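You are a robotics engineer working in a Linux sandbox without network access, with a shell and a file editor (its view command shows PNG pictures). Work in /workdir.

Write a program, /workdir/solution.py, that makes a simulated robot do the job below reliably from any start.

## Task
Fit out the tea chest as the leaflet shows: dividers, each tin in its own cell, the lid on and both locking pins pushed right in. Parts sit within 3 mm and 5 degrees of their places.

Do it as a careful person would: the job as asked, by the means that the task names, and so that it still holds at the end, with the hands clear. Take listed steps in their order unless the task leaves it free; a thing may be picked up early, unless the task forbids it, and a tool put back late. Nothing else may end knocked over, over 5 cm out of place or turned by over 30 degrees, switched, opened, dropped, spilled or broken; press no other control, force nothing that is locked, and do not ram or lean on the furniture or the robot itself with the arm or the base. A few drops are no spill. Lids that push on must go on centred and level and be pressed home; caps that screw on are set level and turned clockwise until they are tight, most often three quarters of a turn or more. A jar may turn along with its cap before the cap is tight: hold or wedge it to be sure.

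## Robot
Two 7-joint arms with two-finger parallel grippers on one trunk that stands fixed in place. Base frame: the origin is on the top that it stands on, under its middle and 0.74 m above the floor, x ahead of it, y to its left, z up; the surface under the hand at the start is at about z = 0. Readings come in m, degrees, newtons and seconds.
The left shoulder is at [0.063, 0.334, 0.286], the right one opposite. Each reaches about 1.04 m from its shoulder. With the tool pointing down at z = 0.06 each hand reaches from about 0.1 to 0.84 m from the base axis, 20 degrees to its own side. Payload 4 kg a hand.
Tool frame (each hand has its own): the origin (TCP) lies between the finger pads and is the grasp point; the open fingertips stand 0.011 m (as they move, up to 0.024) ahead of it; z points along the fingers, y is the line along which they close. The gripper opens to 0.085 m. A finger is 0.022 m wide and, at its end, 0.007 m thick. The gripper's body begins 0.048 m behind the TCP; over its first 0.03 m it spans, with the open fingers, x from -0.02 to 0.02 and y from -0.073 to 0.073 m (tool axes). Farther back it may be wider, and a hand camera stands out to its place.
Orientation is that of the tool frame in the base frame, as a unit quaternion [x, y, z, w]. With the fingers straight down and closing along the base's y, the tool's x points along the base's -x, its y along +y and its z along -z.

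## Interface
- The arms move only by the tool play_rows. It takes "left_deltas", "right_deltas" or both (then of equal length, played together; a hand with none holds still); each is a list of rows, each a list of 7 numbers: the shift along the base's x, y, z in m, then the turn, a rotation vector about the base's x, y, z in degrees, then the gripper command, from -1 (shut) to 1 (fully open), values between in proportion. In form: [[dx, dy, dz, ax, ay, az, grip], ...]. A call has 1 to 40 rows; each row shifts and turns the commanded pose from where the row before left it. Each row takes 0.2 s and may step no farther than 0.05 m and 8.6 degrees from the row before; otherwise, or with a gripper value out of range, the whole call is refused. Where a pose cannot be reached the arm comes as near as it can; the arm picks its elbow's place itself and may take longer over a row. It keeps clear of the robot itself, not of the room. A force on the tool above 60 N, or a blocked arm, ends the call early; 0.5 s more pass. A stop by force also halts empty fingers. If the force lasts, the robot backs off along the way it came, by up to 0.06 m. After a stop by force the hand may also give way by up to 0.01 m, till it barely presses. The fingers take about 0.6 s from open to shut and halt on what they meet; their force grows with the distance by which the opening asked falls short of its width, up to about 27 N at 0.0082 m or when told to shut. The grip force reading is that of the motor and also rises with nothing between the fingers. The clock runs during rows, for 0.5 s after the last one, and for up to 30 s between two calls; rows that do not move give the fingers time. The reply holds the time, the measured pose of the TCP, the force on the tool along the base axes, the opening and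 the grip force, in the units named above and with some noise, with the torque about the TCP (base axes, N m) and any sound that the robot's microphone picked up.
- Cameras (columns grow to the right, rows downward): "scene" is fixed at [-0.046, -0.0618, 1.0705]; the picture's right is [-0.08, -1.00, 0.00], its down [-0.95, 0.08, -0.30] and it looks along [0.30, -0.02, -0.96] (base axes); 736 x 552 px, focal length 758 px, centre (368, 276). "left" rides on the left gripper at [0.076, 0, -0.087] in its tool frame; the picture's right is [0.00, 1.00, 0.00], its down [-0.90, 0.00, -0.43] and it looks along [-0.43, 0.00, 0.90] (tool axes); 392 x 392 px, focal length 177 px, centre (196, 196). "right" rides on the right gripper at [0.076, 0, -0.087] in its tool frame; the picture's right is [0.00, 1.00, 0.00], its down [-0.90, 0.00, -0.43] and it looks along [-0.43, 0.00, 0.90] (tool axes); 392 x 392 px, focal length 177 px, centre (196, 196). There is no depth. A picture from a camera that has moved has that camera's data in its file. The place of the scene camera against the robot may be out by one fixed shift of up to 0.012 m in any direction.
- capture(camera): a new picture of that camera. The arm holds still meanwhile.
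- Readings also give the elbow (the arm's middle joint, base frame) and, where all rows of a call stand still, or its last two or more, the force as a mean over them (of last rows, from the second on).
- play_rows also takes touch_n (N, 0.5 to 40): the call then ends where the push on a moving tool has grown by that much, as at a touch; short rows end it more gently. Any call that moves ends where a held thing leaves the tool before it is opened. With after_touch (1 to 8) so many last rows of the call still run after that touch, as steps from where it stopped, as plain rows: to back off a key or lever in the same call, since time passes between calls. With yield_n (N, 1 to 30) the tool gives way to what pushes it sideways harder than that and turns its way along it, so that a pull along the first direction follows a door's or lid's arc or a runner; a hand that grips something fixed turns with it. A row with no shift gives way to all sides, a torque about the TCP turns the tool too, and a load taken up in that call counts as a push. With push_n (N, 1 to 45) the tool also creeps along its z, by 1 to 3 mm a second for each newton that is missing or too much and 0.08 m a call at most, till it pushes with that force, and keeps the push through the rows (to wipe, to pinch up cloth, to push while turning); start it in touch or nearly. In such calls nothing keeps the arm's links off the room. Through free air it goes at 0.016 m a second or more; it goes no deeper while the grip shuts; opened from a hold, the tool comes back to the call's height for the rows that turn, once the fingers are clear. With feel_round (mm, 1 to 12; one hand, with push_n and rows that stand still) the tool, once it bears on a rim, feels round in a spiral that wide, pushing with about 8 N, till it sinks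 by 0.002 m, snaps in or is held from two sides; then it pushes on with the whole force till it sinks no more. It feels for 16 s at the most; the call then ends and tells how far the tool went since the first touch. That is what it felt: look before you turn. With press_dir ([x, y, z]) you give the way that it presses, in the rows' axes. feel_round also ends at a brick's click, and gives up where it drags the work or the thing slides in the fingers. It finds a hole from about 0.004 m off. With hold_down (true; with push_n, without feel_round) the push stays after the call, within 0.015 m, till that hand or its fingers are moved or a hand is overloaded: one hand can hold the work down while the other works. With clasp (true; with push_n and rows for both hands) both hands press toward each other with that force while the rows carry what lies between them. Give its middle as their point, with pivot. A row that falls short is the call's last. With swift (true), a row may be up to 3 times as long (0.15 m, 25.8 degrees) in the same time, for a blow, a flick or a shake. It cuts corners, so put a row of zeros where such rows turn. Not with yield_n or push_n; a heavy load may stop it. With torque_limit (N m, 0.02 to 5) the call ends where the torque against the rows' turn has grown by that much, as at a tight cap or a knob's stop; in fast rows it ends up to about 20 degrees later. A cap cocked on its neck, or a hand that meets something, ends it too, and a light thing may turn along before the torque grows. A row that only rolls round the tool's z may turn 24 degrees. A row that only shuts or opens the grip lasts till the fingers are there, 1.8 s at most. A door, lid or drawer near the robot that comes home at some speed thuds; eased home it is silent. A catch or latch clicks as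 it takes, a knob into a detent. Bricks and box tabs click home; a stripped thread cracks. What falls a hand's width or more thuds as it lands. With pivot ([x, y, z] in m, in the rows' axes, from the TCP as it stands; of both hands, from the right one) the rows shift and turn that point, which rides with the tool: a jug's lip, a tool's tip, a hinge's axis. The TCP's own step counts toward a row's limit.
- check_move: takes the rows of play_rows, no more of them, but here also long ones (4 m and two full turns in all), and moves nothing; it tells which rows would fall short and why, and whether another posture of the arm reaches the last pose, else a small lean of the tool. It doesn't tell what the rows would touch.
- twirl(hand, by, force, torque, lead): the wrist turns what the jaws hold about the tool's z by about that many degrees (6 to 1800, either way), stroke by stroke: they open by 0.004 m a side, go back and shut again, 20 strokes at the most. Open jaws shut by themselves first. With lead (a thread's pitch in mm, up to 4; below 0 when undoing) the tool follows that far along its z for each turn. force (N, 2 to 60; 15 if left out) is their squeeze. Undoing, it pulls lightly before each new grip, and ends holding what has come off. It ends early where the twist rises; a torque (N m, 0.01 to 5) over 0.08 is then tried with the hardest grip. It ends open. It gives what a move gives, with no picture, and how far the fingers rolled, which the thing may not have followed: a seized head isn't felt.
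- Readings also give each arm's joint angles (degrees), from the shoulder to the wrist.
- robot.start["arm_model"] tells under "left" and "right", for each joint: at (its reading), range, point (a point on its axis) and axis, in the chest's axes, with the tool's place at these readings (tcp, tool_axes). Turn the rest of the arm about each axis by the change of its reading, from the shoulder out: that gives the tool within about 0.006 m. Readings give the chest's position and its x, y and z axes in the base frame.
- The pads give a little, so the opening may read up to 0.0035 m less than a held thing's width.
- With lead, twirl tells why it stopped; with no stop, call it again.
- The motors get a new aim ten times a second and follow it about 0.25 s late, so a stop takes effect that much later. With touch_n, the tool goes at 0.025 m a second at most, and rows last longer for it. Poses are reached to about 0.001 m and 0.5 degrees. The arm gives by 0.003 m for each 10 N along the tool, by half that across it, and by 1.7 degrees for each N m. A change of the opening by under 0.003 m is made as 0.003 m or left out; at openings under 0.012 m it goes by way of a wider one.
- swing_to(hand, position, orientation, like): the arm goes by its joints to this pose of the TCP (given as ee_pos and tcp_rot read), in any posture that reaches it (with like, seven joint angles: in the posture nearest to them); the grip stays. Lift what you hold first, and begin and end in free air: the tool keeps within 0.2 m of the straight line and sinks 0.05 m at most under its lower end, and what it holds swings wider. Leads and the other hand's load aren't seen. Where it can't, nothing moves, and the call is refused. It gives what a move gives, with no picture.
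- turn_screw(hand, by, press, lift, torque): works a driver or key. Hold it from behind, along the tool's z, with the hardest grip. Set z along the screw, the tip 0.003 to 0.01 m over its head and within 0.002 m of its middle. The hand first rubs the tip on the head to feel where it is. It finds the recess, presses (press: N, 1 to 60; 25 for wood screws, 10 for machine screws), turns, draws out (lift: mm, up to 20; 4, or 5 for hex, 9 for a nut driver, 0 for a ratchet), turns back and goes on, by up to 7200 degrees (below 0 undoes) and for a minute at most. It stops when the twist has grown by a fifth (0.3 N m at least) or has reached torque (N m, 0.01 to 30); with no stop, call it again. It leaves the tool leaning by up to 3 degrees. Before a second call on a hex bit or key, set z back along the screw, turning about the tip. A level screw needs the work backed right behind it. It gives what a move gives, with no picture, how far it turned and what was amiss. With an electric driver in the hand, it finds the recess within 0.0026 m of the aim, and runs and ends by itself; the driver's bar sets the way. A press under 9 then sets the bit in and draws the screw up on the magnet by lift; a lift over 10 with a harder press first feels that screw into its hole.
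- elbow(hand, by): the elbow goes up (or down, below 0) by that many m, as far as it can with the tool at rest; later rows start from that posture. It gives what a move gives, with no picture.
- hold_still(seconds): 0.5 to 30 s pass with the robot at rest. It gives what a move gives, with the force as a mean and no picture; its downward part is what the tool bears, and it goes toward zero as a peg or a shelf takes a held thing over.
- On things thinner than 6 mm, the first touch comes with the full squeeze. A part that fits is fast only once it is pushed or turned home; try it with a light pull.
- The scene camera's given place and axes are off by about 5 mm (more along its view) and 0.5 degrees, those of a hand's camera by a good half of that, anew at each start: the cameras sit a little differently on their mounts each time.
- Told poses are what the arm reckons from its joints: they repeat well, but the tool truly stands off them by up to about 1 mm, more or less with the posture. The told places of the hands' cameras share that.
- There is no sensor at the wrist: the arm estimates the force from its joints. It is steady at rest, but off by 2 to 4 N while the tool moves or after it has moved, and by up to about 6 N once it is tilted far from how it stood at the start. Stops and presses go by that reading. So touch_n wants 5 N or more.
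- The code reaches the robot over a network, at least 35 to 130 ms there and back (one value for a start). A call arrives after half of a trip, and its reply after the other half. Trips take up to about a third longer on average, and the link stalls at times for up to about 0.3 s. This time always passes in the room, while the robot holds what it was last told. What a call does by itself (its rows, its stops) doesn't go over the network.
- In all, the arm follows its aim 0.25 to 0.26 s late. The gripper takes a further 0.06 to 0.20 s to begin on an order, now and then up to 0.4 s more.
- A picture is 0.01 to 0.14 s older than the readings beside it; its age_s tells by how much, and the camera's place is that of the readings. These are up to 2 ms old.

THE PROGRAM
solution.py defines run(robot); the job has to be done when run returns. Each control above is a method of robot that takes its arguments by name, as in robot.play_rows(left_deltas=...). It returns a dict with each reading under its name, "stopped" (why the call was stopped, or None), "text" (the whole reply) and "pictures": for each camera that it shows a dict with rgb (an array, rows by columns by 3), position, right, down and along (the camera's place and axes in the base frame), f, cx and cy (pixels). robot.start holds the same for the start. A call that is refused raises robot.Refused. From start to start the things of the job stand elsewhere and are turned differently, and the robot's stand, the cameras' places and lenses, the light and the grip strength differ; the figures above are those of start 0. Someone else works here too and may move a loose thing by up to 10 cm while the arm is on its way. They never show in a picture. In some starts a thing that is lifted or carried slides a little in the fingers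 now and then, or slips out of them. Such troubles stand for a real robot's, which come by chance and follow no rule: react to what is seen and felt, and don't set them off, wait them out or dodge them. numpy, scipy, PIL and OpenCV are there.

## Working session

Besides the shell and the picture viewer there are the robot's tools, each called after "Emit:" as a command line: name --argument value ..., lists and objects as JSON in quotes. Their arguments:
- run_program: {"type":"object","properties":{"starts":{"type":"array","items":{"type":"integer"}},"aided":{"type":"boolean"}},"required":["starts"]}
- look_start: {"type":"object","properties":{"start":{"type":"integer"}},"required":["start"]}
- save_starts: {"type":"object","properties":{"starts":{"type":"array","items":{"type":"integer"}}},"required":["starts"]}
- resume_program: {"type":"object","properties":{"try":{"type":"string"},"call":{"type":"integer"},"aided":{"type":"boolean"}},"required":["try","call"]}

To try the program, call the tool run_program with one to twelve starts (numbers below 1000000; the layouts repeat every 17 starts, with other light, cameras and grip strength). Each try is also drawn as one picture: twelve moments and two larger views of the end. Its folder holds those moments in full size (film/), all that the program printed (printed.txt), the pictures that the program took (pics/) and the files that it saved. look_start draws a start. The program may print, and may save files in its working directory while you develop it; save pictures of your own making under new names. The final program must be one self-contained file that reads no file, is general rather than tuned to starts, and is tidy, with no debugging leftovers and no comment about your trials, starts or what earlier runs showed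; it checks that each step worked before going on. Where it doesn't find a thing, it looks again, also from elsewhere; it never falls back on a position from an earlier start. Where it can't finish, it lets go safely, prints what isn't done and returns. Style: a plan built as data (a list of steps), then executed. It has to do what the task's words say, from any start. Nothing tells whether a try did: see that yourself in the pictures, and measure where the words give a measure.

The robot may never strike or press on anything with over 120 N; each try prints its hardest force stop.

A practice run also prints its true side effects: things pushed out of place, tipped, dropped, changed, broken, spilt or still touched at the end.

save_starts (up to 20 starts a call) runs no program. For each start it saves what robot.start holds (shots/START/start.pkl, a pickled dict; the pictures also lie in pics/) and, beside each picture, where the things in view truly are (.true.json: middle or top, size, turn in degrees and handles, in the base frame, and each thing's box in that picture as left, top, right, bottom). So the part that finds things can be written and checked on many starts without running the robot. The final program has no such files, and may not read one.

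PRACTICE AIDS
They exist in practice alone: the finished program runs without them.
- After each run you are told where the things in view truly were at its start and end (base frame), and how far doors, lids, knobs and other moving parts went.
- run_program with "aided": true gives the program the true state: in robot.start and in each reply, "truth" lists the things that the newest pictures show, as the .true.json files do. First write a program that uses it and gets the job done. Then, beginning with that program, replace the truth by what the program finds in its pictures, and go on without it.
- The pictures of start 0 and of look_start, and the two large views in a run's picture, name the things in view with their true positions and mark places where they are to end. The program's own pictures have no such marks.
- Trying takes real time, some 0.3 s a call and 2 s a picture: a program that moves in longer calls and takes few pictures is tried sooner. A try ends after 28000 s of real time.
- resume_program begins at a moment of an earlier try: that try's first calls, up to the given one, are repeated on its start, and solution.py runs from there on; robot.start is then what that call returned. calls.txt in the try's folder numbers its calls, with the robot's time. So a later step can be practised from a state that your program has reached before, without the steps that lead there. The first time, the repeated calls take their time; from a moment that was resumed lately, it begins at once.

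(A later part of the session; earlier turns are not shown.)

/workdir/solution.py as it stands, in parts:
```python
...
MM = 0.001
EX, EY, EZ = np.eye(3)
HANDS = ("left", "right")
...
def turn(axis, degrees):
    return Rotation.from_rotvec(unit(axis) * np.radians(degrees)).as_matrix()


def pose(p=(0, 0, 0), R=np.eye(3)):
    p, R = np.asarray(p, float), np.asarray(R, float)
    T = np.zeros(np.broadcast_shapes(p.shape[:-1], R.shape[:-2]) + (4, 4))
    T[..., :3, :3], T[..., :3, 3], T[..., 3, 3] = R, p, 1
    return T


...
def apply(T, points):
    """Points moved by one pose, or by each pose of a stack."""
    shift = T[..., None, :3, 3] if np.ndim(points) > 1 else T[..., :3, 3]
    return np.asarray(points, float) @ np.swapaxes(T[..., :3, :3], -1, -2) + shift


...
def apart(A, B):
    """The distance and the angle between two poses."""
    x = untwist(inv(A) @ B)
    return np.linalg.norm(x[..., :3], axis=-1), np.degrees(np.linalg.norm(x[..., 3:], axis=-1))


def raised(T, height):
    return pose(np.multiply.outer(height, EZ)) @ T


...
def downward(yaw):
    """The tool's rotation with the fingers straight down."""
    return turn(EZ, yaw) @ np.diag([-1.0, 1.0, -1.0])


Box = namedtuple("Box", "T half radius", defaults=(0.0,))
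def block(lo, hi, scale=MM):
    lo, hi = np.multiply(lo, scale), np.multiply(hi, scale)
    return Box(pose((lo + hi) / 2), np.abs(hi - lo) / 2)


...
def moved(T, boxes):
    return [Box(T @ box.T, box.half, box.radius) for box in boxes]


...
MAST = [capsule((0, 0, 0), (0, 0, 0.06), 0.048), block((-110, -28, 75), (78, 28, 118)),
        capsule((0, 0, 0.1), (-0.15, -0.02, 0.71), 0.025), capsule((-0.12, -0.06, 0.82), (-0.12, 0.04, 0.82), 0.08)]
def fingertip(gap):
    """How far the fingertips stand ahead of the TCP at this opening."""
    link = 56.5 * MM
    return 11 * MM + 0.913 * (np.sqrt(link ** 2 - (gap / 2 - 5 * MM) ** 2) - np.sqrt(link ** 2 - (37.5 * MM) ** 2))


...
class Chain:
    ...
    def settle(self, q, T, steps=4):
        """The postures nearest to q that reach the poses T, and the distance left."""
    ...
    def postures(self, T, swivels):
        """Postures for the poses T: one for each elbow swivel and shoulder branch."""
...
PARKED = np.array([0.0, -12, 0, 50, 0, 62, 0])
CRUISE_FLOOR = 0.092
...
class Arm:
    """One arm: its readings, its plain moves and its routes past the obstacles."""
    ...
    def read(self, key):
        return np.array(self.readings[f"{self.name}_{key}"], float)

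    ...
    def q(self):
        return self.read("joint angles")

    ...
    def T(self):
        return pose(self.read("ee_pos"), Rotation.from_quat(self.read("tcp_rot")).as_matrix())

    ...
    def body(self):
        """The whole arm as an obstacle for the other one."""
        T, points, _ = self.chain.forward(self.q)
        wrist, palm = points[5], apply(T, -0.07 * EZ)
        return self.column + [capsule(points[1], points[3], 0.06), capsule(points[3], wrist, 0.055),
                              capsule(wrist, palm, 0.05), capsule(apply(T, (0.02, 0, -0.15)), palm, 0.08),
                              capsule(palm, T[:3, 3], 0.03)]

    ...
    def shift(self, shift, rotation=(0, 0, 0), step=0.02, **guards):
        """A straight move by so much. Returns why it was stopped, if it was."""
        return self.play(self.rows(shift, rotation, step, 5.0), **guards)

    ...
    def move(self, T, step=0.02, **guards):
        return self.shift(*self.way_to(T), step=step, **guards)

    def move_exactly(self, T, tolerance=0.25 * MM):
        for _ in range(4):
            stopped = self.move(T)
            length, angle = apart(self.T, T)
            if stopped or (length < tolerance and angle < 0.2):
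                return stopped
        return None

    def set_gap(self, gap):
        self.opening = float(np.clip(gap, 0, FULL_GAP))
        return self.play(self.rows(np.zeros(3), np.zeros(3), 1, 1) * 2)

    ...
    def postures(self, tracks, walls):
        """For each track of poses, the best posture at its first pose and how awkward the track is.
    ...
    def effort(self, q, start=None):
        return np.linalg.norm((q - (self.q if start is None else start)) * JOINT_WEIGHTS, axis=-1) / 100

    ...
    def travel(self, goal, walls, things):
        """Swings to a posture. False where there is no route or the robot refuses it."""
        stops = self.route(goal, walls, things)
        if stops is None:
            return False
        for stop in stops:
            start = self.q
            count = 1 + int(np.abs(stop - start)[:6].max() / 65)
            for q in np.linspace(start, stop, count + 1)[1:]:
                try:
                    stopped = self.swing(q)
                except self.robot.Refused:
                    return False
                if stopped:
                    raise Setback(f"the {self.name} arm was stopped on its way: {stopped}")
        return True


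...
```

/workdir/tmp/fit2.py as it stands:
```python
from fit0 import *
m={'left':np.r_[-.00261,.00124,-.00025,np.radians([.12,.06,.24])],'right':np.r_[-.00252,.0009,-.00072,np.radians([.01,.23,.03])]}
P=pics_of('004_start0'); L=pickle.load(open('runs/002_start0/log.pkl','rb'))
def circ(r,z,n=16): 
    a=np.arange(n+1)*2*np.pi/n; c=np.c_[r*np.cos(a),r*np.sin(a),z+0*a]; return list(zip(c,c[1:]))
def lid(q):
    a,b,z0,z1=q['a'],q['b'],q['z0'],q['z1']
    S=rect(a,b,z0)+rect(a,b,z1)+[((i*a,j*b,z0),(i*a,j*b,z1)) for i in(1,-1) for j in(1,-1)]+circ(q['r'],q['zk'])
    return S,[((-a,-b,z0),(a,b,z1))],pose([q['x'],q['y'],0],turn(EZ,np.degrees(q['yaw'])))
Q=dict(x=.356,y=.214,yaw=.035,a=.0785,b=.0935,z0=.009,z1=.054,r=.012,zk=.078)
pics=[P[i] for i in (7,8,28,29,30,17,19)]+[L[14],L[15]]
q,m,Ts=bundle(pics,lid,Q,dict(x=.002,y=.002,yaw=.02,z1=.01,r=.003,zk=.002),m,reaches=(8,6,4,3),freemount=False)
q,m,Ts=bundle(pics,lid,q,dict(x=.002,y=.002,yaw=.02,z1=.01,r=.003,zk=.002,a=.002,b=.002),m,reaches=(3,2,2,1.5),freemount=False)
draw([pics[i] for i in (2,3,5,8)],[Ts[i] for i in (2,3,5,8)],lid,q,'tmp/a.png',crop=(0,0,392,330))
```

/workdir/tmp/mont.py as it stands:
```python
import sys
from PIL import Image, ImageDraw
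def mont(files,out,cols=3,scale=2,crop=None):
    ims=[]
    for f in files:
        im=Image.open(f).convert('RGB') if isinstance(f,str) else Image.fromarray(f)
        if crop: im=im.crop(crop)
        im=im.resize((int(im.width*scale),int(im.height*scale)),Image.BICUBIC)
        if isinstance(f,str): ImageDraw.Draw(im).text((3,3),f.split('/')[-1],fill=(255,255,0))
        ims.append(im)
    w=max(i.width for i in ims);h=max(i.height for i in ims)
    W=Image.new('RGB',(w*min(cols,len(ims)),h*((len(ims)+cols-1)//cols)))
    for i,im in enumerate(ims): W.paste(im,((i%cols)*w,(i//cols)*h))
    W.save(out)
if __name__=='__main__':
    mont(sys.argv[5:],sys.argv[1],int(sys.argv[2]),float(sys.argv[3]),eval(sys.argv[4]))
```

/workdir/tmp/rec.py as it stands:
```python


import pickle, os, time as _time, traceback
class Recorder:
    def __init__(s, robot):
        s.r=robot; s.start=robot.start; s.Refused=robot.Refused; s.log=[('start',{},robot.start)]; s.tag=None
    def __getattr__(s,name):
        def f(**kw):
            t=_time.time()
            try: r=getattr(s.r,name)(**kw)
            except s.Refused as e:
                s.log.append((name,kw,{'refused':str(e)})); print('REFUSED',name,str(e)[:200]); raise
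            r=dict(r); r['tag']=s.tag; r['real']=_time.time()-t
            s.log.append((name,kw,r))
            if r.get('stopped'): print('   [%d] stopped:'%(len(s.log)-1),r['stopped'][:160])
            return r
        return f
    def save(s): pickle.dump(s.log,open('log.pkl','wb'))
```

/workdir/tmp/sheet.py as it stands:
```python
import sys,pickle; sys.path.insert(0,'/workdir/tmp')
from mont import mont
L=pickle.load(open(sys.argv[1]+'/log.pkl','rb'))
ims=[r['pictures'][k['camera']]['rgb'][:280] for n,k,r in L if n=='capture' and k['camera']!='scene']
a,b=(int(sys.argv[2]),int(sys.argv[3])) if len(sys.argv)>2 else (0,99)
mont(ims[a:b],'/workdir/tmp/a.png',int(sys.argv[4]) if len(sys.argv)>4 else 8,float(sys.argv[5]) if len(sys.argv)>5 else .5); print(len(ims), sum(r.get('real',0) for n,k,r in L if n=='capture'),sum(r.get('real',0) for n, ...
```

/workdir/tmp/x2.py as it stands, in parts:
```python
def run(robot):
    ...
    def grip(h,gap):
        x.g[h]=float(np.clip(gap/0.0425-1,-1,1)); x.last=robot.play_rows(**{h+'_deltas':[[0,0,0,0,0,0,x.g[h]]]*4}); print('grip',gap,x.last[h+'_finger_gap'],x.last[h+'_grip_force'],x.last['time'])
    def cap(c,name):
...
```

View /workdir/tmp/a.png

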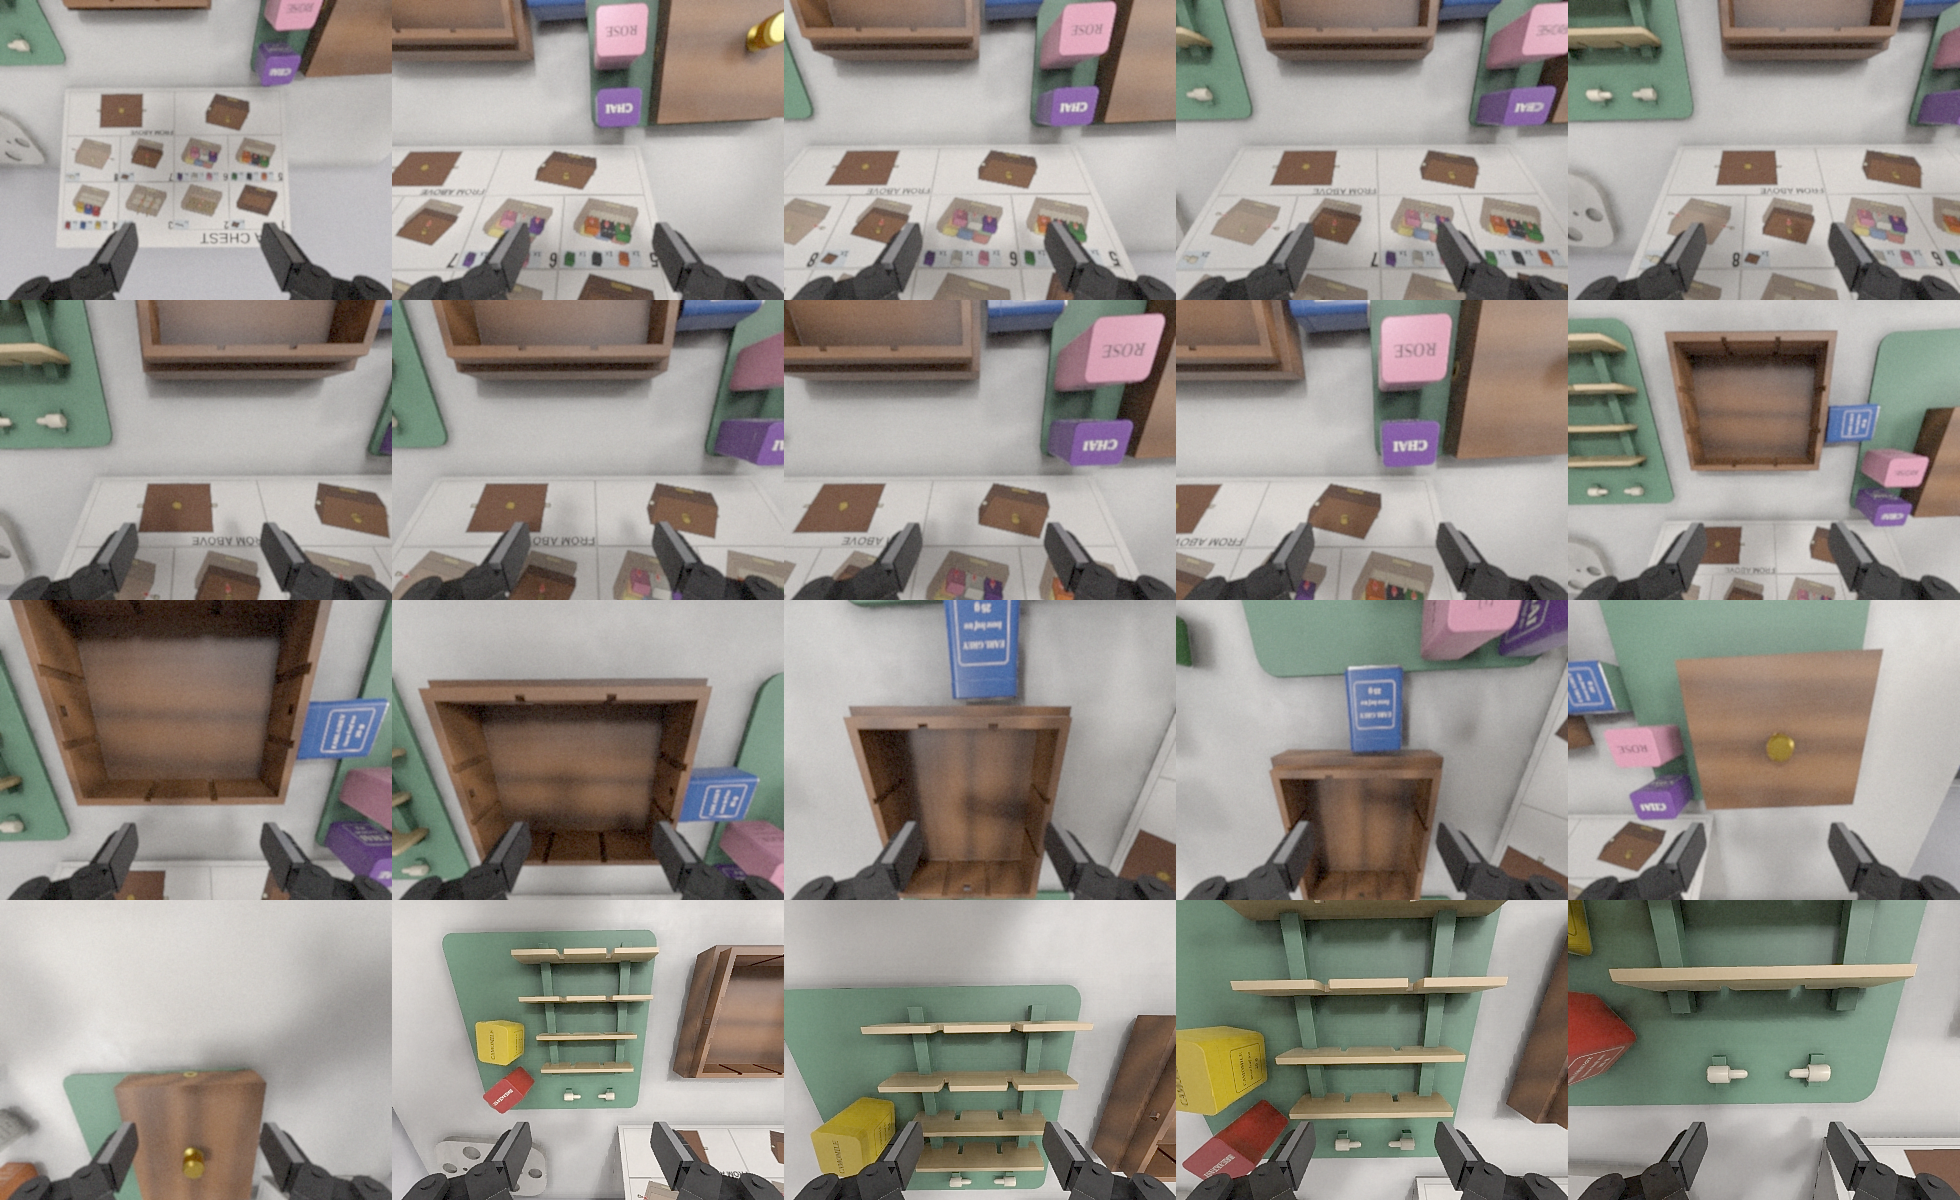

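```bash
cd /workdir; echo $PYTHONPATH; python3 tmp/fit2.py;  python3 tmp/fit1.py
```

```text
x=354.93(0.14) y=213.78(0.14) yaw=36.94(1.10) z1=49.91(0.17) r=13.07(0.28) zk=73.49(0.49)
left [-2.61  1.24 -0.25] [0.12 0.06 0.24]
med [0.15, 0.17, 0.17, 0.28, 0.28, 0.14, 0.39, 0.13, 0.33]
x=354.93(0.12) y=213.79(0.12) yaw=37.00(0.63) z1=50.38(0.17) r=13.27(0.15) zk=73.52(0.30) a=78.16(0.07) b=93.28(0.08)
left [-2.61  1.24 -0.25] [0.12 0.06 0.24]
med [0.15, 0.17, 0.09, 0.18, 0.2, 0.16, 0.34, 0.1, 0.29]
x0=0.77(0.17) x1=45.55(0.16) x2=90.43(0.17) x3=135.04(0.18) y0=-0.49(0.30) y1=0.29(0.29) y2=0.22(0.24) y3=0.17(0.22) yaw=17.55(0.51)
right [-2.52  0.9  -0.72] [0.01 0.23 0.03]
med [0.26, 0.3, 0.37, 0.27]
x0=0.48(0.96) x1=45.41(0.95) x2=90.44(0.95) x3=135.34(0.96) y0=0.06(0.96) y1=0.38(0.96) y2=0.32(0.96) y3=0.41(0.95) yaw=15.04(2.87) ll=81.71(0.24) ls=66.85(0.20) t=2.27(0.02) z0=8.99(0.30) z1=48.37(0.37) cy=1.29(0.46) cz=7.49(1.72) gl=27.35(0.16) gs=22.04(0.10) w=3.21(0.18) w2=2.42(0.09) mo=5.61(0.52) mo2=5.04(1.00) md=5.16(1.19) sd=19.78(1.16) sd2=19.91(0.46)
right [-2.19  1.39 -1.92] [0.01 0.11 0.11]
med [0.15, 0.13, 0.11, 0.18]
```

```bash
cd /workdir; cat > tmp/x4.py <<'E'

def run(robot):
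    robot=Recorder(robot); global OUT
    OUT=open('dev.txt','w')
    try: experiment(robot)
    except Exception: say(traceback.format_exc())
    robot.save(); OUT.close(); print('ok')
def say(*a): print(*a,file=OUT,flush=True)
np.set_printoptions(precision=2,suppress=True,linewidth=200)
class X:
    def __init__(s,robot):
        s.robot=robot; s.rd=dict(robot.start)
        s.A={h:Arm(robot,h,s.rd) for h in HANDS}; s.C=pose((.28343,-.12507,0),turn(EZ,.06))
        s.room=moved(s.C,[block((400,-900,-100),(600,900,1500)),block((-900,-800,-100),(900,-595,1500)),block((180,-520,0),(400,-260,100)),
         Box(pose((.285,.03,.133),turn(EY,36)),np.array([.012,.23,.175]))])+MAST+[block((-900,-1200,-100),(1200,1200,CRUISE_FLOOR*1000))]
    def walls(s,a): return s.room+[b for o in s.A.values() if o is not a for b in o.body()]
    def goto(s,a,T):
        w=s.walls(a); q,c=a.postures(T[None,None],w); assert np.isfinite(c[0]),'no posture'
        g,e=a.chain.settle(q[0],T); assert a.travel(g,w,[]),'no route'
    def park(s,a): a.travel(np.r_[(PARKED*a.chain.signs)[:6],a.q[6]],s.walls(a),[])
    def rep(s,a,w,T=None):
        r=s.robot.log[-1][2]
        say(f'[{len(s.robot.log)-1}] t={r.get("time")}',w,a.T[:3,3]*1000,'' if T is None else ('err',(a.T[:3,3]-T[:3,3])*1000,round(apart(a.T,T)[1],2)),'F',a.read('force'),'M',a.read('torque'),'gap',a.gap,'gf',a.read('grip_force'),r.get('stopped'),[l for l in r['text'].split('\n') if 'sound' in l or 'heard' in l])
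    def cap(s,a,tag): s.robot.tag=tag; s.robot.capture(camera=a.name); s.robot.tag=None
    def pick(s,a,G,gap,up=.07):
        a.set_gap(gap); s.goto(a,raised(G,max(up,.125-G[2,3]))); a.move_exactly(raised(G,.03)); s.cap(a,('pre',)); a.move(G,touch_n=8); a.move_exactly(G); s.rep(a,'at grasp',G)
        a.set_gap(0); s.rep(a,'gripped',G); s.cap(a,('gripped',)); a.move(raised(G,.02),step=.005); s.rep(a,'lifted 20'); a.move(raised(G,.16-G[2,3])); s.rep(a,'lifted'); s.cap(a,('held',))
    def put(s,a,G,entry,gap):
        s.goto(a,raised(G,.165-G[2,3])); a.move_exactly(raised(G,entry+.004)); s.rep(a,'above',raised(G,entry+.004)); s.cap(a,('above',))
        a.move(raised(G,entry-.006),step=.002,touch_n=6); s.rep(a,'entered',G)
        st=a.shift(-EZ*(a.T[2,3]-G[2,3]+.003),step=.005,touch_n=8); s.rep(a,'down',G)
        s.robot.hold_still(seconds=.5); s.rd.update(s.robot.log[-1][2]); s.rep(a,'rest',G)
        a.set_gap(gap); s.rep(a,'open',G); a.shift(EZ*(.16-a.T[2,3])); s.cap(a,('after',))
def experiment(robot):
    s=X(robot); L,R=s.A['left'],s.A['right']; C=s.C
    for a in (L,R): a.shift([min(0,.4-a.T[0,3]),0,max(0,.36-a.T[2,3])],step=.04)
    s.park(L)
    rack=pose([.213,-.365,0],turn(EZ,.95))
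    for i,(x,y,cx,cy,yaw) in enumerate(((.5,.1,22.5,0,90),(45.4,.3,-22.5,0,90),(90.4,.3,0,27.5,180),(135.3,.3,0,-27.5,180))):
        say('== divider',i)
        s.pick(R,rack@pose([x*MM,y*MM,.049-.016+.0235],downward(90)),.025)
        s.put(R,C@pose([cx*MM,cy*MM,.050-.016+.0235],downward(yaw)),.046,.018)
    for name,(x,y,z,yaw),(cx,cy) in (('red',(.379,-.479,.072,-53),(45,55)),('yellow',(.309,-.477,.072,170),(45,-55))):
        say('==',name)
        s.pick(R,pose([x,y,z-.014+fingertip(.037)],downward((yaw+0)%180)),.055)
        s.put(R,C@pose([cx*MM,cy*MM,.073-.014+fingertip(.037)],downward(90)),.046,.047)
    s.park(R)
    say('== lid')
    lid=pose([.35493,.21379,0],turn(EZ,2.12))
    for yaw,tilt,y in ((270,35,.2),(180,30,.0)):
        try:
            Rm=downward(yaw)@turn(EY,-tilt); T=pose(lid[:3,3]+[0,0,.05]-Rm@np.array([.025,0,.16]),Rm); s.goto(L,T); s.cap(L,('lidside',))
        except AssertionError as e: say(e)
    s.pick(L,lid@pose([0,0,.054+fingertip(.026)],downward(180)),.05)
    s.put(L,C@pose([0,0,.054+.029+fingertip(.026)],downward(180)),.038,.05)
    for yaw,tilt in ((270,35),(90,35),(270,50)):
        try:
            Rm=downward(yaw)@turn(EY,-tilt); p=apply(C,[0,.0935*np.sign(Rm[1,0]),.047]); T=pose(p-Rm@np.array([.02,0,.10]),Rm); s.room[-1]=block((-900,-1200,-100),(1200,1200,60)); s.goto(L,T); s.cap(L,('hole',))
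        except AssertionError as e: say(e)
E
cat src/*.py tmp/rec.py tmp/x4.py > solution.py
```

```text
(no output)
```

Emit:
run_program --starts '[0]' --aided true

```text
start 0: the program ran to its end; ended at 7 s after 4 calls; force stops 0; side effects: none; picture: runs/006_start0/film.png
truly, at the start (base frame, m): long divider middle [0.213, -0.365, 0.029], turned -89.0 degrees; short divider middle [0.303, -0.364, 0.029], turned -89.0 degrees; long divider middle [0.258, -0.364, 0.029], turned -89.0 degrees; short divider middle [0.348, -0.363, 0.029], turned -89.0 degrees; red tea tin middle [0.379, -0.479, 0.041], turned -53.0 degrees; blue tea tin middle [0.3, 0.005, 0.019], turned 2.0 degrees; yellow tea tin middle [0.309, -0.477, 0.041], turned 170.0 degrees; green tea tin middle [0.116, 0.064, 0.032], turned -15.0 degrees; black tea tin middle [0.068, -0.452, 0.032], turned 83.0 degrees; orange tea tin middle [0.065, 0.132, 0.032], turned 180.0 degrees; purple tea tin middle [0.421, 0.071, 0.041], turned -88.0 degrees; white tea tin middle [0.085, 0.225, 0.032], turned -60.0 degrees; pink tea tin middle [0.356, 0.069, 0.041], turned -88.0 degrees; chest lid middle [0.356, 0.214, 0.044], turned -88.0 degrees; locking pin middle [0.403, -0.33, 0.019], turned 91.0 degrees; locking pin middle [0.404, -0.388, 0.019], turned -89.0 degrees
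truly, at the end (base frame, m): long divider middle [0.213, -0.365, 0.029], turned -89.0 degrees; short divider middle [0.303, -0.364, 0.029], turned -89.0 degrees; long divider middle [0.258, -0.364, 0.029], turned -89.0 degrees; short divider middle [0.348, -0.363, 0.029], turned -89.0 degrees; red tea tin middle [0.379, -0.479, 0.041], turned -53.0 degrees; blue tea tin middle [0.3, 0.005, 0.019], turned 2.0 degrees; yellow tea tin middle [0.309, -0.477, 0.041], turned 170.0 degrees; green tea tin middle [0.116, 0.064, 0.032], turned -15.0 degrees; black tea tin middle [0.068, -0.452, 0.032], turned 83.0 degrees; orange tea tin middle [0.065, 0.132, 0.032], turned 180.0 degrees; purple tea tin middle [0.421, 0.071, 0.041], turned -88.0 degrees; white tea tin middle [0.085, 0.225, 0.032], turned -60.0 degrees; pink tea tin middle [0.356, 0.069, 0.041], turned -88.0 degrees; chest lid middle [0.356, 0.214, 0.044], turned -88.0 degrees; locking pin middle [0.403, -0.33, 0.019], turned 91.0 degrees; locking pin middle [0.404, -0.388, 0.019], turned -89.0 degrees
ok
```

```bash
cd /workdir; cat runs/006_start0/dev.txt
```

```text
== divider 0
Traceback (most recent call last):
  File "solution.py", line 495, in run
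    try: experiment(robot)
         ~~~~~~~~~~^^^^^^^
  File "solution.py", line 531, in experiment
    s.pick(R,rack@pose([x*MM,y*MM,.049-.016+.0235],downward(90)),.025)
    ~~~~~~^^^^^^^^^^^^^^^^^^^^^^^^^^^^^^^^^^^^^^^^^^^^^^^^^^^^^^^^^^^^
  File "solution.py", line 516, in pick
    a.set_gap(gap); s.goto(a,raised(G,max(up,.125-G[2,3]))); a.move_exactly(raised(G,.03)); s.cap(a,('pre',)); a.move(G,touch_n=8); a.move_exactly(G); s.rep(a,'at grasp',G)
                    ~~~~~~^^^^^^^^^^^^^^^^^^^^^^^^^^^^^^^^^
  File "solution.py", line 508, in goto
    w=s.walls(a); q,c=a.postures(T[None,None],w); assert np.isfinite(c[0]),'no posture'
                                                         ~~~~~~~~~~~^^^^^^
AssertionError: no posture
```

```bash
cd /workdir; python3 - <<'E'
s=open('tmp/x4.py').read()
a=s.index("    s.park(L)\n    rack"); b=s.index("    s.park(R)\n    say('== lid')")
s=s[:a]+'''    rack=pose([.213,-.365,0],turn(EZ,.95))
    def job(P,Q,g,gap,entry,gap2):
        best=[]
        for a in (L,R):
            for tilt in (0,15,-15,30,-30):
                for f in (0,180):
                    for f2 in (0,180):
                        G=g@pose(R=turn(EZ,f)@turn(EY,tilt)); A=P@G; B=Q@pose(R=turn(EZ,f2))@G
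                        q,c=a.postures(np.array([[raised(A,.07),A,raised(A,.16-A[2,3])],[raised(B,.165-B[2,3]),raised(B,.05),B]]),s.room)
                        best.append((c.sum()+abs(tilt)/20+a.effort(q[0],q[1]),a.name,A,B,tilt))
        c,n,A,B,tilt=min(best,key=lambda b:b[0]); say(n,c,tilt); a=s.A[n]; s.park(L if a is R else R)
        s.pick(a,A,gap); s.put(a,B,entry,gap2)
    for i,(x,y,cx,cy,yaw) in enumerate(((.5,.1,22.5,0,0),(45.4,.3,-22.5,0,0),(90.4,.3,0,27.5,90),(135.3,.3,0,-27.5,90))):
        say('== divider',i)
        job(rack@pose([x*MM,y*MM,.009]),C@pose([cx*MM,cy*MM,.010],turn(EZ,yaw)),pose([0,0,.04-.016+.0235],downward(90)),.025,.046,.018)
    for name,(x,y,z,yaw),(cx,cy) in (('red',(.379,-.479,.009,-53),(45,55)),('yellow',(.309,-.477,.009,170),(45,-55))):
        say('==',name)
        job(pose([x,y,z],turn(EZ,yaw)),C@pose([cx*MM,cy*MM,.010],turn(EZ,90)),pose([0,0,.063-.014+fingertip(.037)],downward(0)),.055,.046,.047)
'''+s[b:]
open('tmp/x4.py','w').write(s)
E
cat src/*.py tmp/rec.py tmp/x4.py > solution.py
```

```text
(no output)
```

Emit:
run_program --starts '[0]' --aided true

```text
start 0: the program ran to its end; ended at 280 s after 224 calls; force stops 0; side effects: none; picture: runs/007_start0/film.png
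truly, at the start (base frame, m): long divider middle [0.213, -0.365, 0.029], turned -89.0 degrees; short divider middle [0.303, -0.364, 0.029], turned -89.0 degrees; long divider middle [0.258, -0.364, 0.029], turned -89.0 degrees; short divider middle [0.348, -0.363, 0.029], turned -89.0 degrees; red tea tin middle [0.379, -0.479, 0.041], turned -53.0 degrees; blue tea tin middle [0.3, 0.005, 0.019], turned 2.0 degrees; yellow tea tin middle [0.309, -0.477, 0.041], turned 170.0 degrees; green tea tin middle [0.116, 0.064, 0.032], turned -15.0 degrees; black tea tin middle [0.068, -0.452, 0.032], turned 83.0 degrees; orange tea tin middle [0.065, 0.132, 0.032], turned 180.0 degrees; purple tea tin middle [0.421, 0.071, 0.041], turned -88.0 degrees; white tea tin middle [0.085, 0.225, 0.032], turned -60.0 degrees; pink tea tin middle [0.356, 0.069, 0.041], turned -88.0 degrees; chest lid middle [0.356, 0.214, 0.044], turned -88.0 degrees; locking pin middle [0.403, -0.33, 0.019], turned 91.0 degrees; locking pin middle [0.404, -0.388, 0.019], turned -89.0 degrees
truly, at the end (base frame, m): blue tea tin middle [0.3, 0.005, 0.019], turned 2.0 degrees; green tea tin middle [0.116, 0.064, 0.032], turned -15.0 degrees; black tea tin middle [0.068, -0.452, 0.032], turned 83.0 degrees; orange tea tin middle [0.065, 0.132, 0.032], turned 180.0 degrees; purple tea tin middle [0.421, 0.071, 0.041], turned -88.0 degrees; white tea tin middle [0.085, 0.225, 0.032], turned -60.0 degrees; pink tea tin middle [0.356, 0.069, 0.041], turned -88.0 degrees; chest lid middle [0.284, -0.126, 0.075], turned -90.0 degrees; locking pin middle [0.403, -0.33, 0.019], turned 91.0 degrees; locking pin middle [0.404, -0.388, 0.019], turned -89.0 degrees; tea chest middle [0.284, -0.125, 0.029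], turned -90.0 degrees; cutting board middle [0.317, 0.173, 0.005], turned -88.0 degrees; leaflet middle [0.568, -0.093, 0.133], turned -90.0 degrees; cutting board middle [0.309, -0.409, 0.011], turned -89.0 degrees
   [28] stopped: stopped in row 9 (left hand): the force on the tool changed by as much as was asked; the commanded pose now lies on the row's line, as far along as the tool got
   [181] stopped: stopped in row 9 (right hand): the force on the tool changed by as much as was asked; the commanded pose now lies on the row's line, as far along as the tool go
   [217] stopped: stopped in row 8 (left hand): the force on the tool changed by as much as was asked; the commanded pose now lies on the row's line, as far along as the tool got
ok
```

```bash
cd /workdir; cat runs/007_start0/dev.txt
```

```text
== divider 0
left 1.1965110400319474 15
[15] t=21.9 at grasp [ 213.5 -365.    57.5] ('err', array([ 0.  , -0.11,  1.  ]), np.float64(0.36)) F [-1.   0.8 -0.4] M [-0.24 -0.02 -0.03] gap 0.0248 gf 0.1 None []
[16] t=23.3 gripped [ 213.6 -365.    57.2] ('err', array([ 0.1 , -0.11,  0.7 ]), np.float64(0.36)) F [-0.7  0.8 -0.3] M [-0.27  0.02  0.  ] gap 0.0043 gf 24.5 None []
[18] t=24.7 lifted 20 [ 213.8 -364.8   76.7]  F [-1.4  1.2 -1.9] M [-0.24  0.02 -0.1 ] gap 0.0043 gf 24.0 None []
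[19] t=26.3 lifted [ 212.3 -365.2  160. ]  F [ 0.1  0.  -2.4] M [-0.23  0.13 -0.16] gap 0.0043 gf 24.1 None []
[25] t=32.6 above [ 306.2 -125.2  107.4] ('err', array([ 0.27, -0.15, -0.1 ]), np.float64(0.14)) F [-1.   1.3 -1.2] M [-0.41 -0.06  0.09] gap 0.0043 gf 24.0 None []
[27] t=34.2 entered [ 305.6 -124.9   97.8] ('err', array([-0.33,  0.15, 40.3 ]), np.float64(0.15)) F [ 0.5  0.1 -0.9] M [ 0.    0.08 -0.04] gap 0.0043 gf 24.4 None []
[28] t=37.0 down [ 305.5 -125.4   58.3] ('err', array([-0.43, -0.35,  0.8 ]), np.float64(0.22)) F [-1.6 -0.9 -0.5] M [-0.01  0.01  0.07] gap 0.0043 gf 23.9 stopped in row 9 (left hand): the force on the tool changed by as much as was asked; the commanded pose now lies on the row's line, as far along as the tool got []
[29] t=38.1 rest [ 305.5 -125.5   58.3] ('err', array([-0.43, -0.45,  0.8 ]), np.float64(0.22)) F [-1.6 -1.  -0.8] M [-0.01  0.03  0.06] gap 0.0043 gf 23.6 None []
[30] t=39.2 open [ 304.7 -125.4   58.2] ('err', array([-1.23, -0.35,  0.7 ]), np.float64(0.22)) F [-1.2 -0.5 -1. ] M [-0.05 -0.02  0.2 ] gap 0.0182 gf 0.1 None []
== divider 1
left 1.2333610123288272 15
[45] t=54.6 at grasp [ 258.3 -363.7   56.8] ('err', array([-0.09,  0.25,  0.3 ]), np.float64(0.27)) F [-0.5 -0.6 -1.3] M [-0.14  0.01  0.07] gap 0.0248 gf 0.1 None []
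[46] t=56.0 gripped [ 258.1 -363.4   56.4] ('err', array([-0.29,  0.55, -0.1 ]), np.float64(0.24)) F [-0.2  0.2 -2.7] M [-0.16  0.01 -0.12] gap 0.0043 gf 23.9 None []
[48] t=57.6 lifted 20 [ 258.8 -363.5   77.2]  F [-1.3  0.8 -1.3] M [-0.37 -0.13 -0.02] gap 0.0043 gf 24.1 None []
[49] t=59.2 lifted [ 258.3 -363.8  159.2]  F [-1.6 -0.6 -0.6] M [-0.06 -0.14  0.07] gap 0.0043 gf 23.1 None []
[55] t=65.9 above [ 262.  -124.6  107.7] ('err', array([1.07, 0.49, 0.2 ]), np.float64(0.51)) F [-1.  1. -2.] M [-0.45 -0.03  0.13] gap 0.0043 gf 23.8 None []
[57] t=67.7 entered [ 260.7 -124.7   97. ] ('err', array([-0.23,  0.39, 39.5 ]), np.float64(0.22)) F [-0.3  0.8 -0.3] M [-0.12  0.05  0.01] gap 0.0043 gf 24.3 None []
[58] t=70.1 down [ 260.8 -125.    57.4] ('err', array([-0.13,  0.09, -0.1 ]), np.float64(0.22)) F [-0.8  0.   5.9] M [ 0.19 -0.03  0.02] gap 0.0043 gf 23.6 None []
[59] t=71.1 rest [ 260.8 -125.    57.4] ('err', array([-0.13,  0.09, -0.1 ]), np.float64(0.22)) F [-0.7  0.1  5.9] M [ 0.16 -0.02  0.03] gap 0.0043 gf 23.7 None []
[60] t=72.5 open [ 260.5 -125.1   54.9] ('err', array([-0.43, -0.01, -2.6 ]), np.float64(0.22)) F [ 0.1  0.8 -0.1] M [-0.41  0.08  0.07] gap 0.0182 gf 0.0 None []
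== divider 2
left 1.1974968093033707 15
[75] t=87.9 at grasp [ 303.2 -362.7   55.7] ('err', array([-0.18,  0.5 , -0.8 ]), np.float64(0.41)) F [ 0.2 -0.5 -2.3] M [-0.07  0.26 -0.04] gap 0.0248 gf 0.0 None []
[76] t=89.3 gripped [ 303.9 -362.9   55.9] ('err', array([ 0.52,  0.3 , -0.6 ]), np.float64(0.36)) F [-1.2 -1.1 -2.8] M [0.02 0.03 0.03] gap 0.0043 gf 24.1 None []
[78] t=91.0 lifted 20 [ 303.1 -362.8   75.5]  F [-0.4 -0.3 -1.2] M [-0.08 -0.02 -0.06] gap 0.0043 gf 24.4 None []
[79] t=92.6 lifted [ 303.6 -363.7  160.6]  F [-1.1  0.4 -2.4] M [-0.24 -0.06  0.02] gap 0.0043 gf 23.8 None []
[85] t=102.3 above [283.1 -97.5 107.6] ('err', array([-0.3 ,  0.07,  0.1 ]), np.float64(0.29)) F [ 0.7 -0.9 -2.6] M [-0.1   0.46  0.01] gap 0.0043 gf 24.1 None []
[87] t=104.2 entered [283.9 -97.9  96.6] ('err', array([ 0.5 , -0.33, 39.1 ]), np.float64(0.25)) F [-1.1  0.  -1.7] M [-0.16  0.   -0.16] gap 0.0043 gf 24.4 None []
[88] t=106.7 down [284.7 -97.6  56.4] ('err', array([ 1.3 , -0.03, -1.1 ]), np.float64(0.3)) F [-0.7 -0.3  3.7] M [-0.03  0.22 -0.13] gap 0.0043 gf 23.8 None []
[89] t=107.7 rest [284.7 -97.8  56.4] ('err', array([ 1.3 , -0.23, -1.1 ]), np.float64(0.22)) F [-1.3 -0.7  3.8] M [-0.02 -0.15 -0.13] gap 0.0043 gf 24.4 None []
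[90] t=109.4 open [284.7 -97.6  56.3] ('err', array([ 1.3 , -0.03, -1.2 ]), np.float64(0.3)) F [-0.5 -0.6  0.1] M [-0.08 -0.02 -0.16] gap 0.0182 gf 0.0 None []
== divider 3
left 1.1417788210103788 15
[105] t=127.6 at grasp [ 348.3 -362.4   56. ] ('err', array([ 0.02,  0.06, -0.5 ]), np.float64(0.06)) F [-1.2  2.4 -1.6] M [-0.59 -0.13  0.  ] gap 0.0248 gf 0.0 None []
[106] t=129.2 gripped [ 348.4 -362.3   56.3] ('err', array([ 0.12,  0.16, -0.2 ]), np.float64(0.53)) F [-1.7  0.9 -0.3] M [-0.25 -0.26 -0.08] gap 0.0043 gf 23.7 None []
[108] t=130.8 lifted 20 [ 348.2 -362.6   76.3]  F [ 1.9 -1.5 -1.6] M [ 0.11  0.48 -0.35] gap 0.0043 gf 24.1 None []
[109] t=132.3 lifted [ 348.6 -362.2  160.3]  F [ 0.4  0.5 -0.6] M [-0.23  0.35 -0.19] gap 0.0043 gf 24.0 None []
[115] t=141.9 above [ 283.8 -152.4  107.2] ('err', array([ 0.34,  0.17, -0.3 ]), np.float64(0.25)) F [-0.6  1.1 -3.6] M [-0.4   0.19 -0.32] gap 0.0043 gf 23.9 None []
[117] t=143.6 entered [ 283.4 -152.4   97.7] ('err', array([-0.06,  0.17, 40.2 ]), np.float64(0.54)) F [-1.4 -1.7 -1.8] M [-0.06 -0.13 -0.06] gap 0.0043 gf 24.2 None []
[118] t=145.9 down [ 283.3 -152.8   57.3] ('err', array([-0.16, -0.23, -0.2 ]), np.float64(0.54)) F [ 0.1 -0.1  4.2] M [ 0.1   0.41 -0.23] gap 0.0043 gf 24.3 None []
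[119] t=147.0 rest [ 283.4 -153.    57.3] ('err', array([-0.06, -0.43, -0.2 ]), np.float64(0.54)) F [-0.2 -0.5  2.8] M [ 0.07  0.12 -0.16] gap 0.0043 gf 24.3 None []
[120] t=148.2 open [ 282.9 -152.6   55.3] ('err', array([-0.56, -0.03, -2.2 ]), np.float64(0.44)) F [ 1.  -1.2 -1.4] M [ 0.03  0.28 -0.14] gap 0.0182 gf 0.2 None []
== red
right 0.7164622285718996 0
[136] t=170.7 at grasp [ 379.5 -479.1   79.9] ('err', array([ 0.5 , -0.1 , -0.61]), np.float64(0.29)) F [-1.3  0.7 -0.2] M [-0.18 -0.1   0.07] gap 0.0551 gf 0.0 None []
[137] t=171.9 gripped [ 379.4 -479.    79.9] ('err', array([ 0.4 ,  0.  , -0.61]), np.float64(0.29)) F [-1.2  0.8  0.1] M [-0.18 -0.1   0.09] gap 0.037 gf 26.5 None []
[139] t=173.5 lifted 20 [ 379.  -478.8  100.4]  F [-0.3  0.9 -1. ] M [-0.12 -0.04  0.03] gap 0.037 gf 26.8 None []
[140] t=174.8 lifted [ 378.9 -479.6  160.3]  F [-0.7  1.7 -2.3] M [-0.34 -0.24 -0.1 ] gap 0.037 gf 26.6 None []
[147] t=183.4 above [328.5 -69.6 131. ] ('err', array([ 0.13,  0.42, -0.51]), np.float64(0.17)) F [-0.1  0.7 -1.1] M [-0.21 -0.14  0.11] gap 0.037 gf 27.1 None []
[149] t=185.1 entered [327.3 -70.6 121.8] ('err', array([-1.07, -0.58, 40.29]), np.float64(0.17)) F [-0.2  1.4 -0.9] M [-0.08 -0.02  0.03] gap 0.037 gf 26.7 None []
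[150] t=187.4 down [328.1 -70.1  80.7] ('err', array([-0.27, -0.08, -0.81]), np.float64(0.19)) F [-1.7  2.2  4.5] M [-0.48 -0.06  0.24] gap 0.037 gf 26.4 None []
[151] t=188.5 rest [328.  -70.   80.6] ('err', array([-0.37,  0.02, -0.91]), np.float64(0.17)) F [-1.   1.3  4.5] M [-0.48 -0.11  0.17] gap 0.037 gf 26.9 None []
[152] t=190.1 open [327.9 -70.1  80.5] ('err', array([-0.47, -0.08, -1.01]), np.float64(0.17)) F [-0.2  1.5 -0.6] M [-0.43 -0.01  0.17] gap 0.0472 gf 0.1 None []
== yellow
right 1.0483079997699367 0
[168] t=206.9 at grasp [ 309.6 -476.    81.1] ('err', array([0.6 , 1.  , 0.59]), np.float64(0.31)) F [-1.1  0.8 -0.5] M [-0.16 -0.24 -0.02] gap 0.0551 gf 0.1 None []
[169] t=208.3 gripped [ 309.4 -476.1   80.7] ('err', array([0.4 , 0.9 , 0.19]), np.float64(0.27)) F [-1.4  1.  -0.4] M [-0.16 -0.25  0.05] gap 0.037 gf 27.0 None []
[171] t=209.7 lifted 20 [ 308.7 -476.6  100.6]  F [-0.4  1.7 -1.3] M [-0.2  -0.14  0.  ] gap 0.037 gf 27.3 None []
[172] t=210.9 lifted [ 309.4 -477.5  160.6]  F [-0.5  0.3 -1.9] M [-0.17 -0.19  0.02] gap 0.037 gf 26.9 None []
[178] t=217.6 above [ 329.1 -180.1  130.9] ('err', array([ 0.61, -0.08, -0.61]), np.float64(0.37)) F [ 0.   1.7 -1.2] M [-0.36 -0.07 -0.02] gap 0.037 gf 27.0 None []
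[180] t=219.2 entered [ 328.7 -180.1  121.2] ('err', array([ 0.21, -0.08, 39.69]), np.float64(0.26)) F [-0.5  1.6 -2.6] M [-0.4  -0.05  0.26] gap 0.037 gf 26.8 None []
[181] t=221.8 down [ 328.3 -179.8   81.8] ('err', array([-0.19,  0.22,  0.29]), np.float64(0.26)) F [-1.3  1.5  0.7] M [-0.21 -0.26  0.23] gap 0.037 gf 27.2 stopped in row 9 (right hand): the force on the tool changed by as much as was asked; the commanded pose now lies on the row's line, as far along as the tool got []
[182] t=222.9 rest [ 328.4 -179.8   81.8] ('err', array([-0.09,  0.22,  0.29]), np.float64(0.26)) F [-1.3  1.4  0.3] M [-0.2  -0.24  0.24] gap 0.037 gf 26.8 None []
[183] t=224.1 open [ 328.4 -179.8   81.7] ('err', array([-0.09,  0.22,  0.19]), np.float64(0.26)) F [-1.1  1.4  0.1] M [-0.19 -0.28  0.28] gap 0.0472 gf 0.2 None []
== lid
[204] t=255.8 at grasp [354.8 214.   78.2] ('err', array([-0.13,  0.21,  0.72]), np.float64(0.37)) F [ 0.5 -0.3 -1. ] M [-0.14  0.25 -0.08] gap 0.0502 gf 0.1 None []
[205] t=257.2 gripped [355.2 213.7  78.2] ('err', array([ 0.27, -0.09,  0.72]), np.float64(0.45)) F [-0.7 -0.1 -1.3] M [ 0.06 -0.09 -0.02] gap 0.0257 gf 27.0 None []
[207] t=258.6 lifted 20 [354.8 213.3  97.5]  F [-1.5 -0.9 -3.1] M [ 0.06 -0.14  0.06] gap 0.0257 gf 27.3 None []
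[208] t=260.0 lifted [354.2 213.9 159.8]  F [ 0.3  1.3 -3.5] M [-0.24  0.17 -0.24] gap 0.0257 gf 26.8 None []
[214] t=265.9 above [ 283.7 -125.   148.2] ('err', array([ 0.27,  0.07, -0.28]), np.float64(0.54)) F [-1.3  0.  -2.8] M [-0.09  0.11  0.01] gap 0.0257 gf 27.0 None []
[216] t=267.6 entered [ 282.6 -125.2  138.6] ('err', array([-0.83, -0.13, 32.12]), np.float64(0.23)) F [ 0.1  0.2 -2.2] M [-0.15  0.15  0.06] gap 0.0257 gf 27.0 None []
[217] t=270.0 down [ 283.  -125.   109.2] ('err', array([-0.43,  0.07,  2.72]), np.float64(0.2)) F [-1.6  0.5 -2.2] M [-0.08 -0.36  0.04] gap 0.0257 gf 27.1 stopped in row 8 (left hand): the force on the tool changed by as much as was asked; the commanded pose now lies on the row's line, as far along as the tool got []
[218] t=271.1 rest [ 283.  -125.1  109.5] ('err', array([-0.43, -0.03,  3.02]), np.float64(0.2)) F [-1.5  0.5 -2. ] M [-0.08 -0.35  0.04] gap 0.0257 gf 26.2 None []
[219] t=272.4 open [ 283.  -125.1  109.5] ('err', array([-0.43, -0.03,  3.02]), np.float64(0.2)) F [-1.7  0.1 -0.1] M [ 0.02 -0.32 -0.01] gap 0.0502 gf 0.0 None []
no posture
no posture
```

```bash
cd /workdir; python3 tmp/sheet.py runs/007_start0 0 40 5 1.0
```

```text
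38 17.529193878173828 262.2541706562042
```

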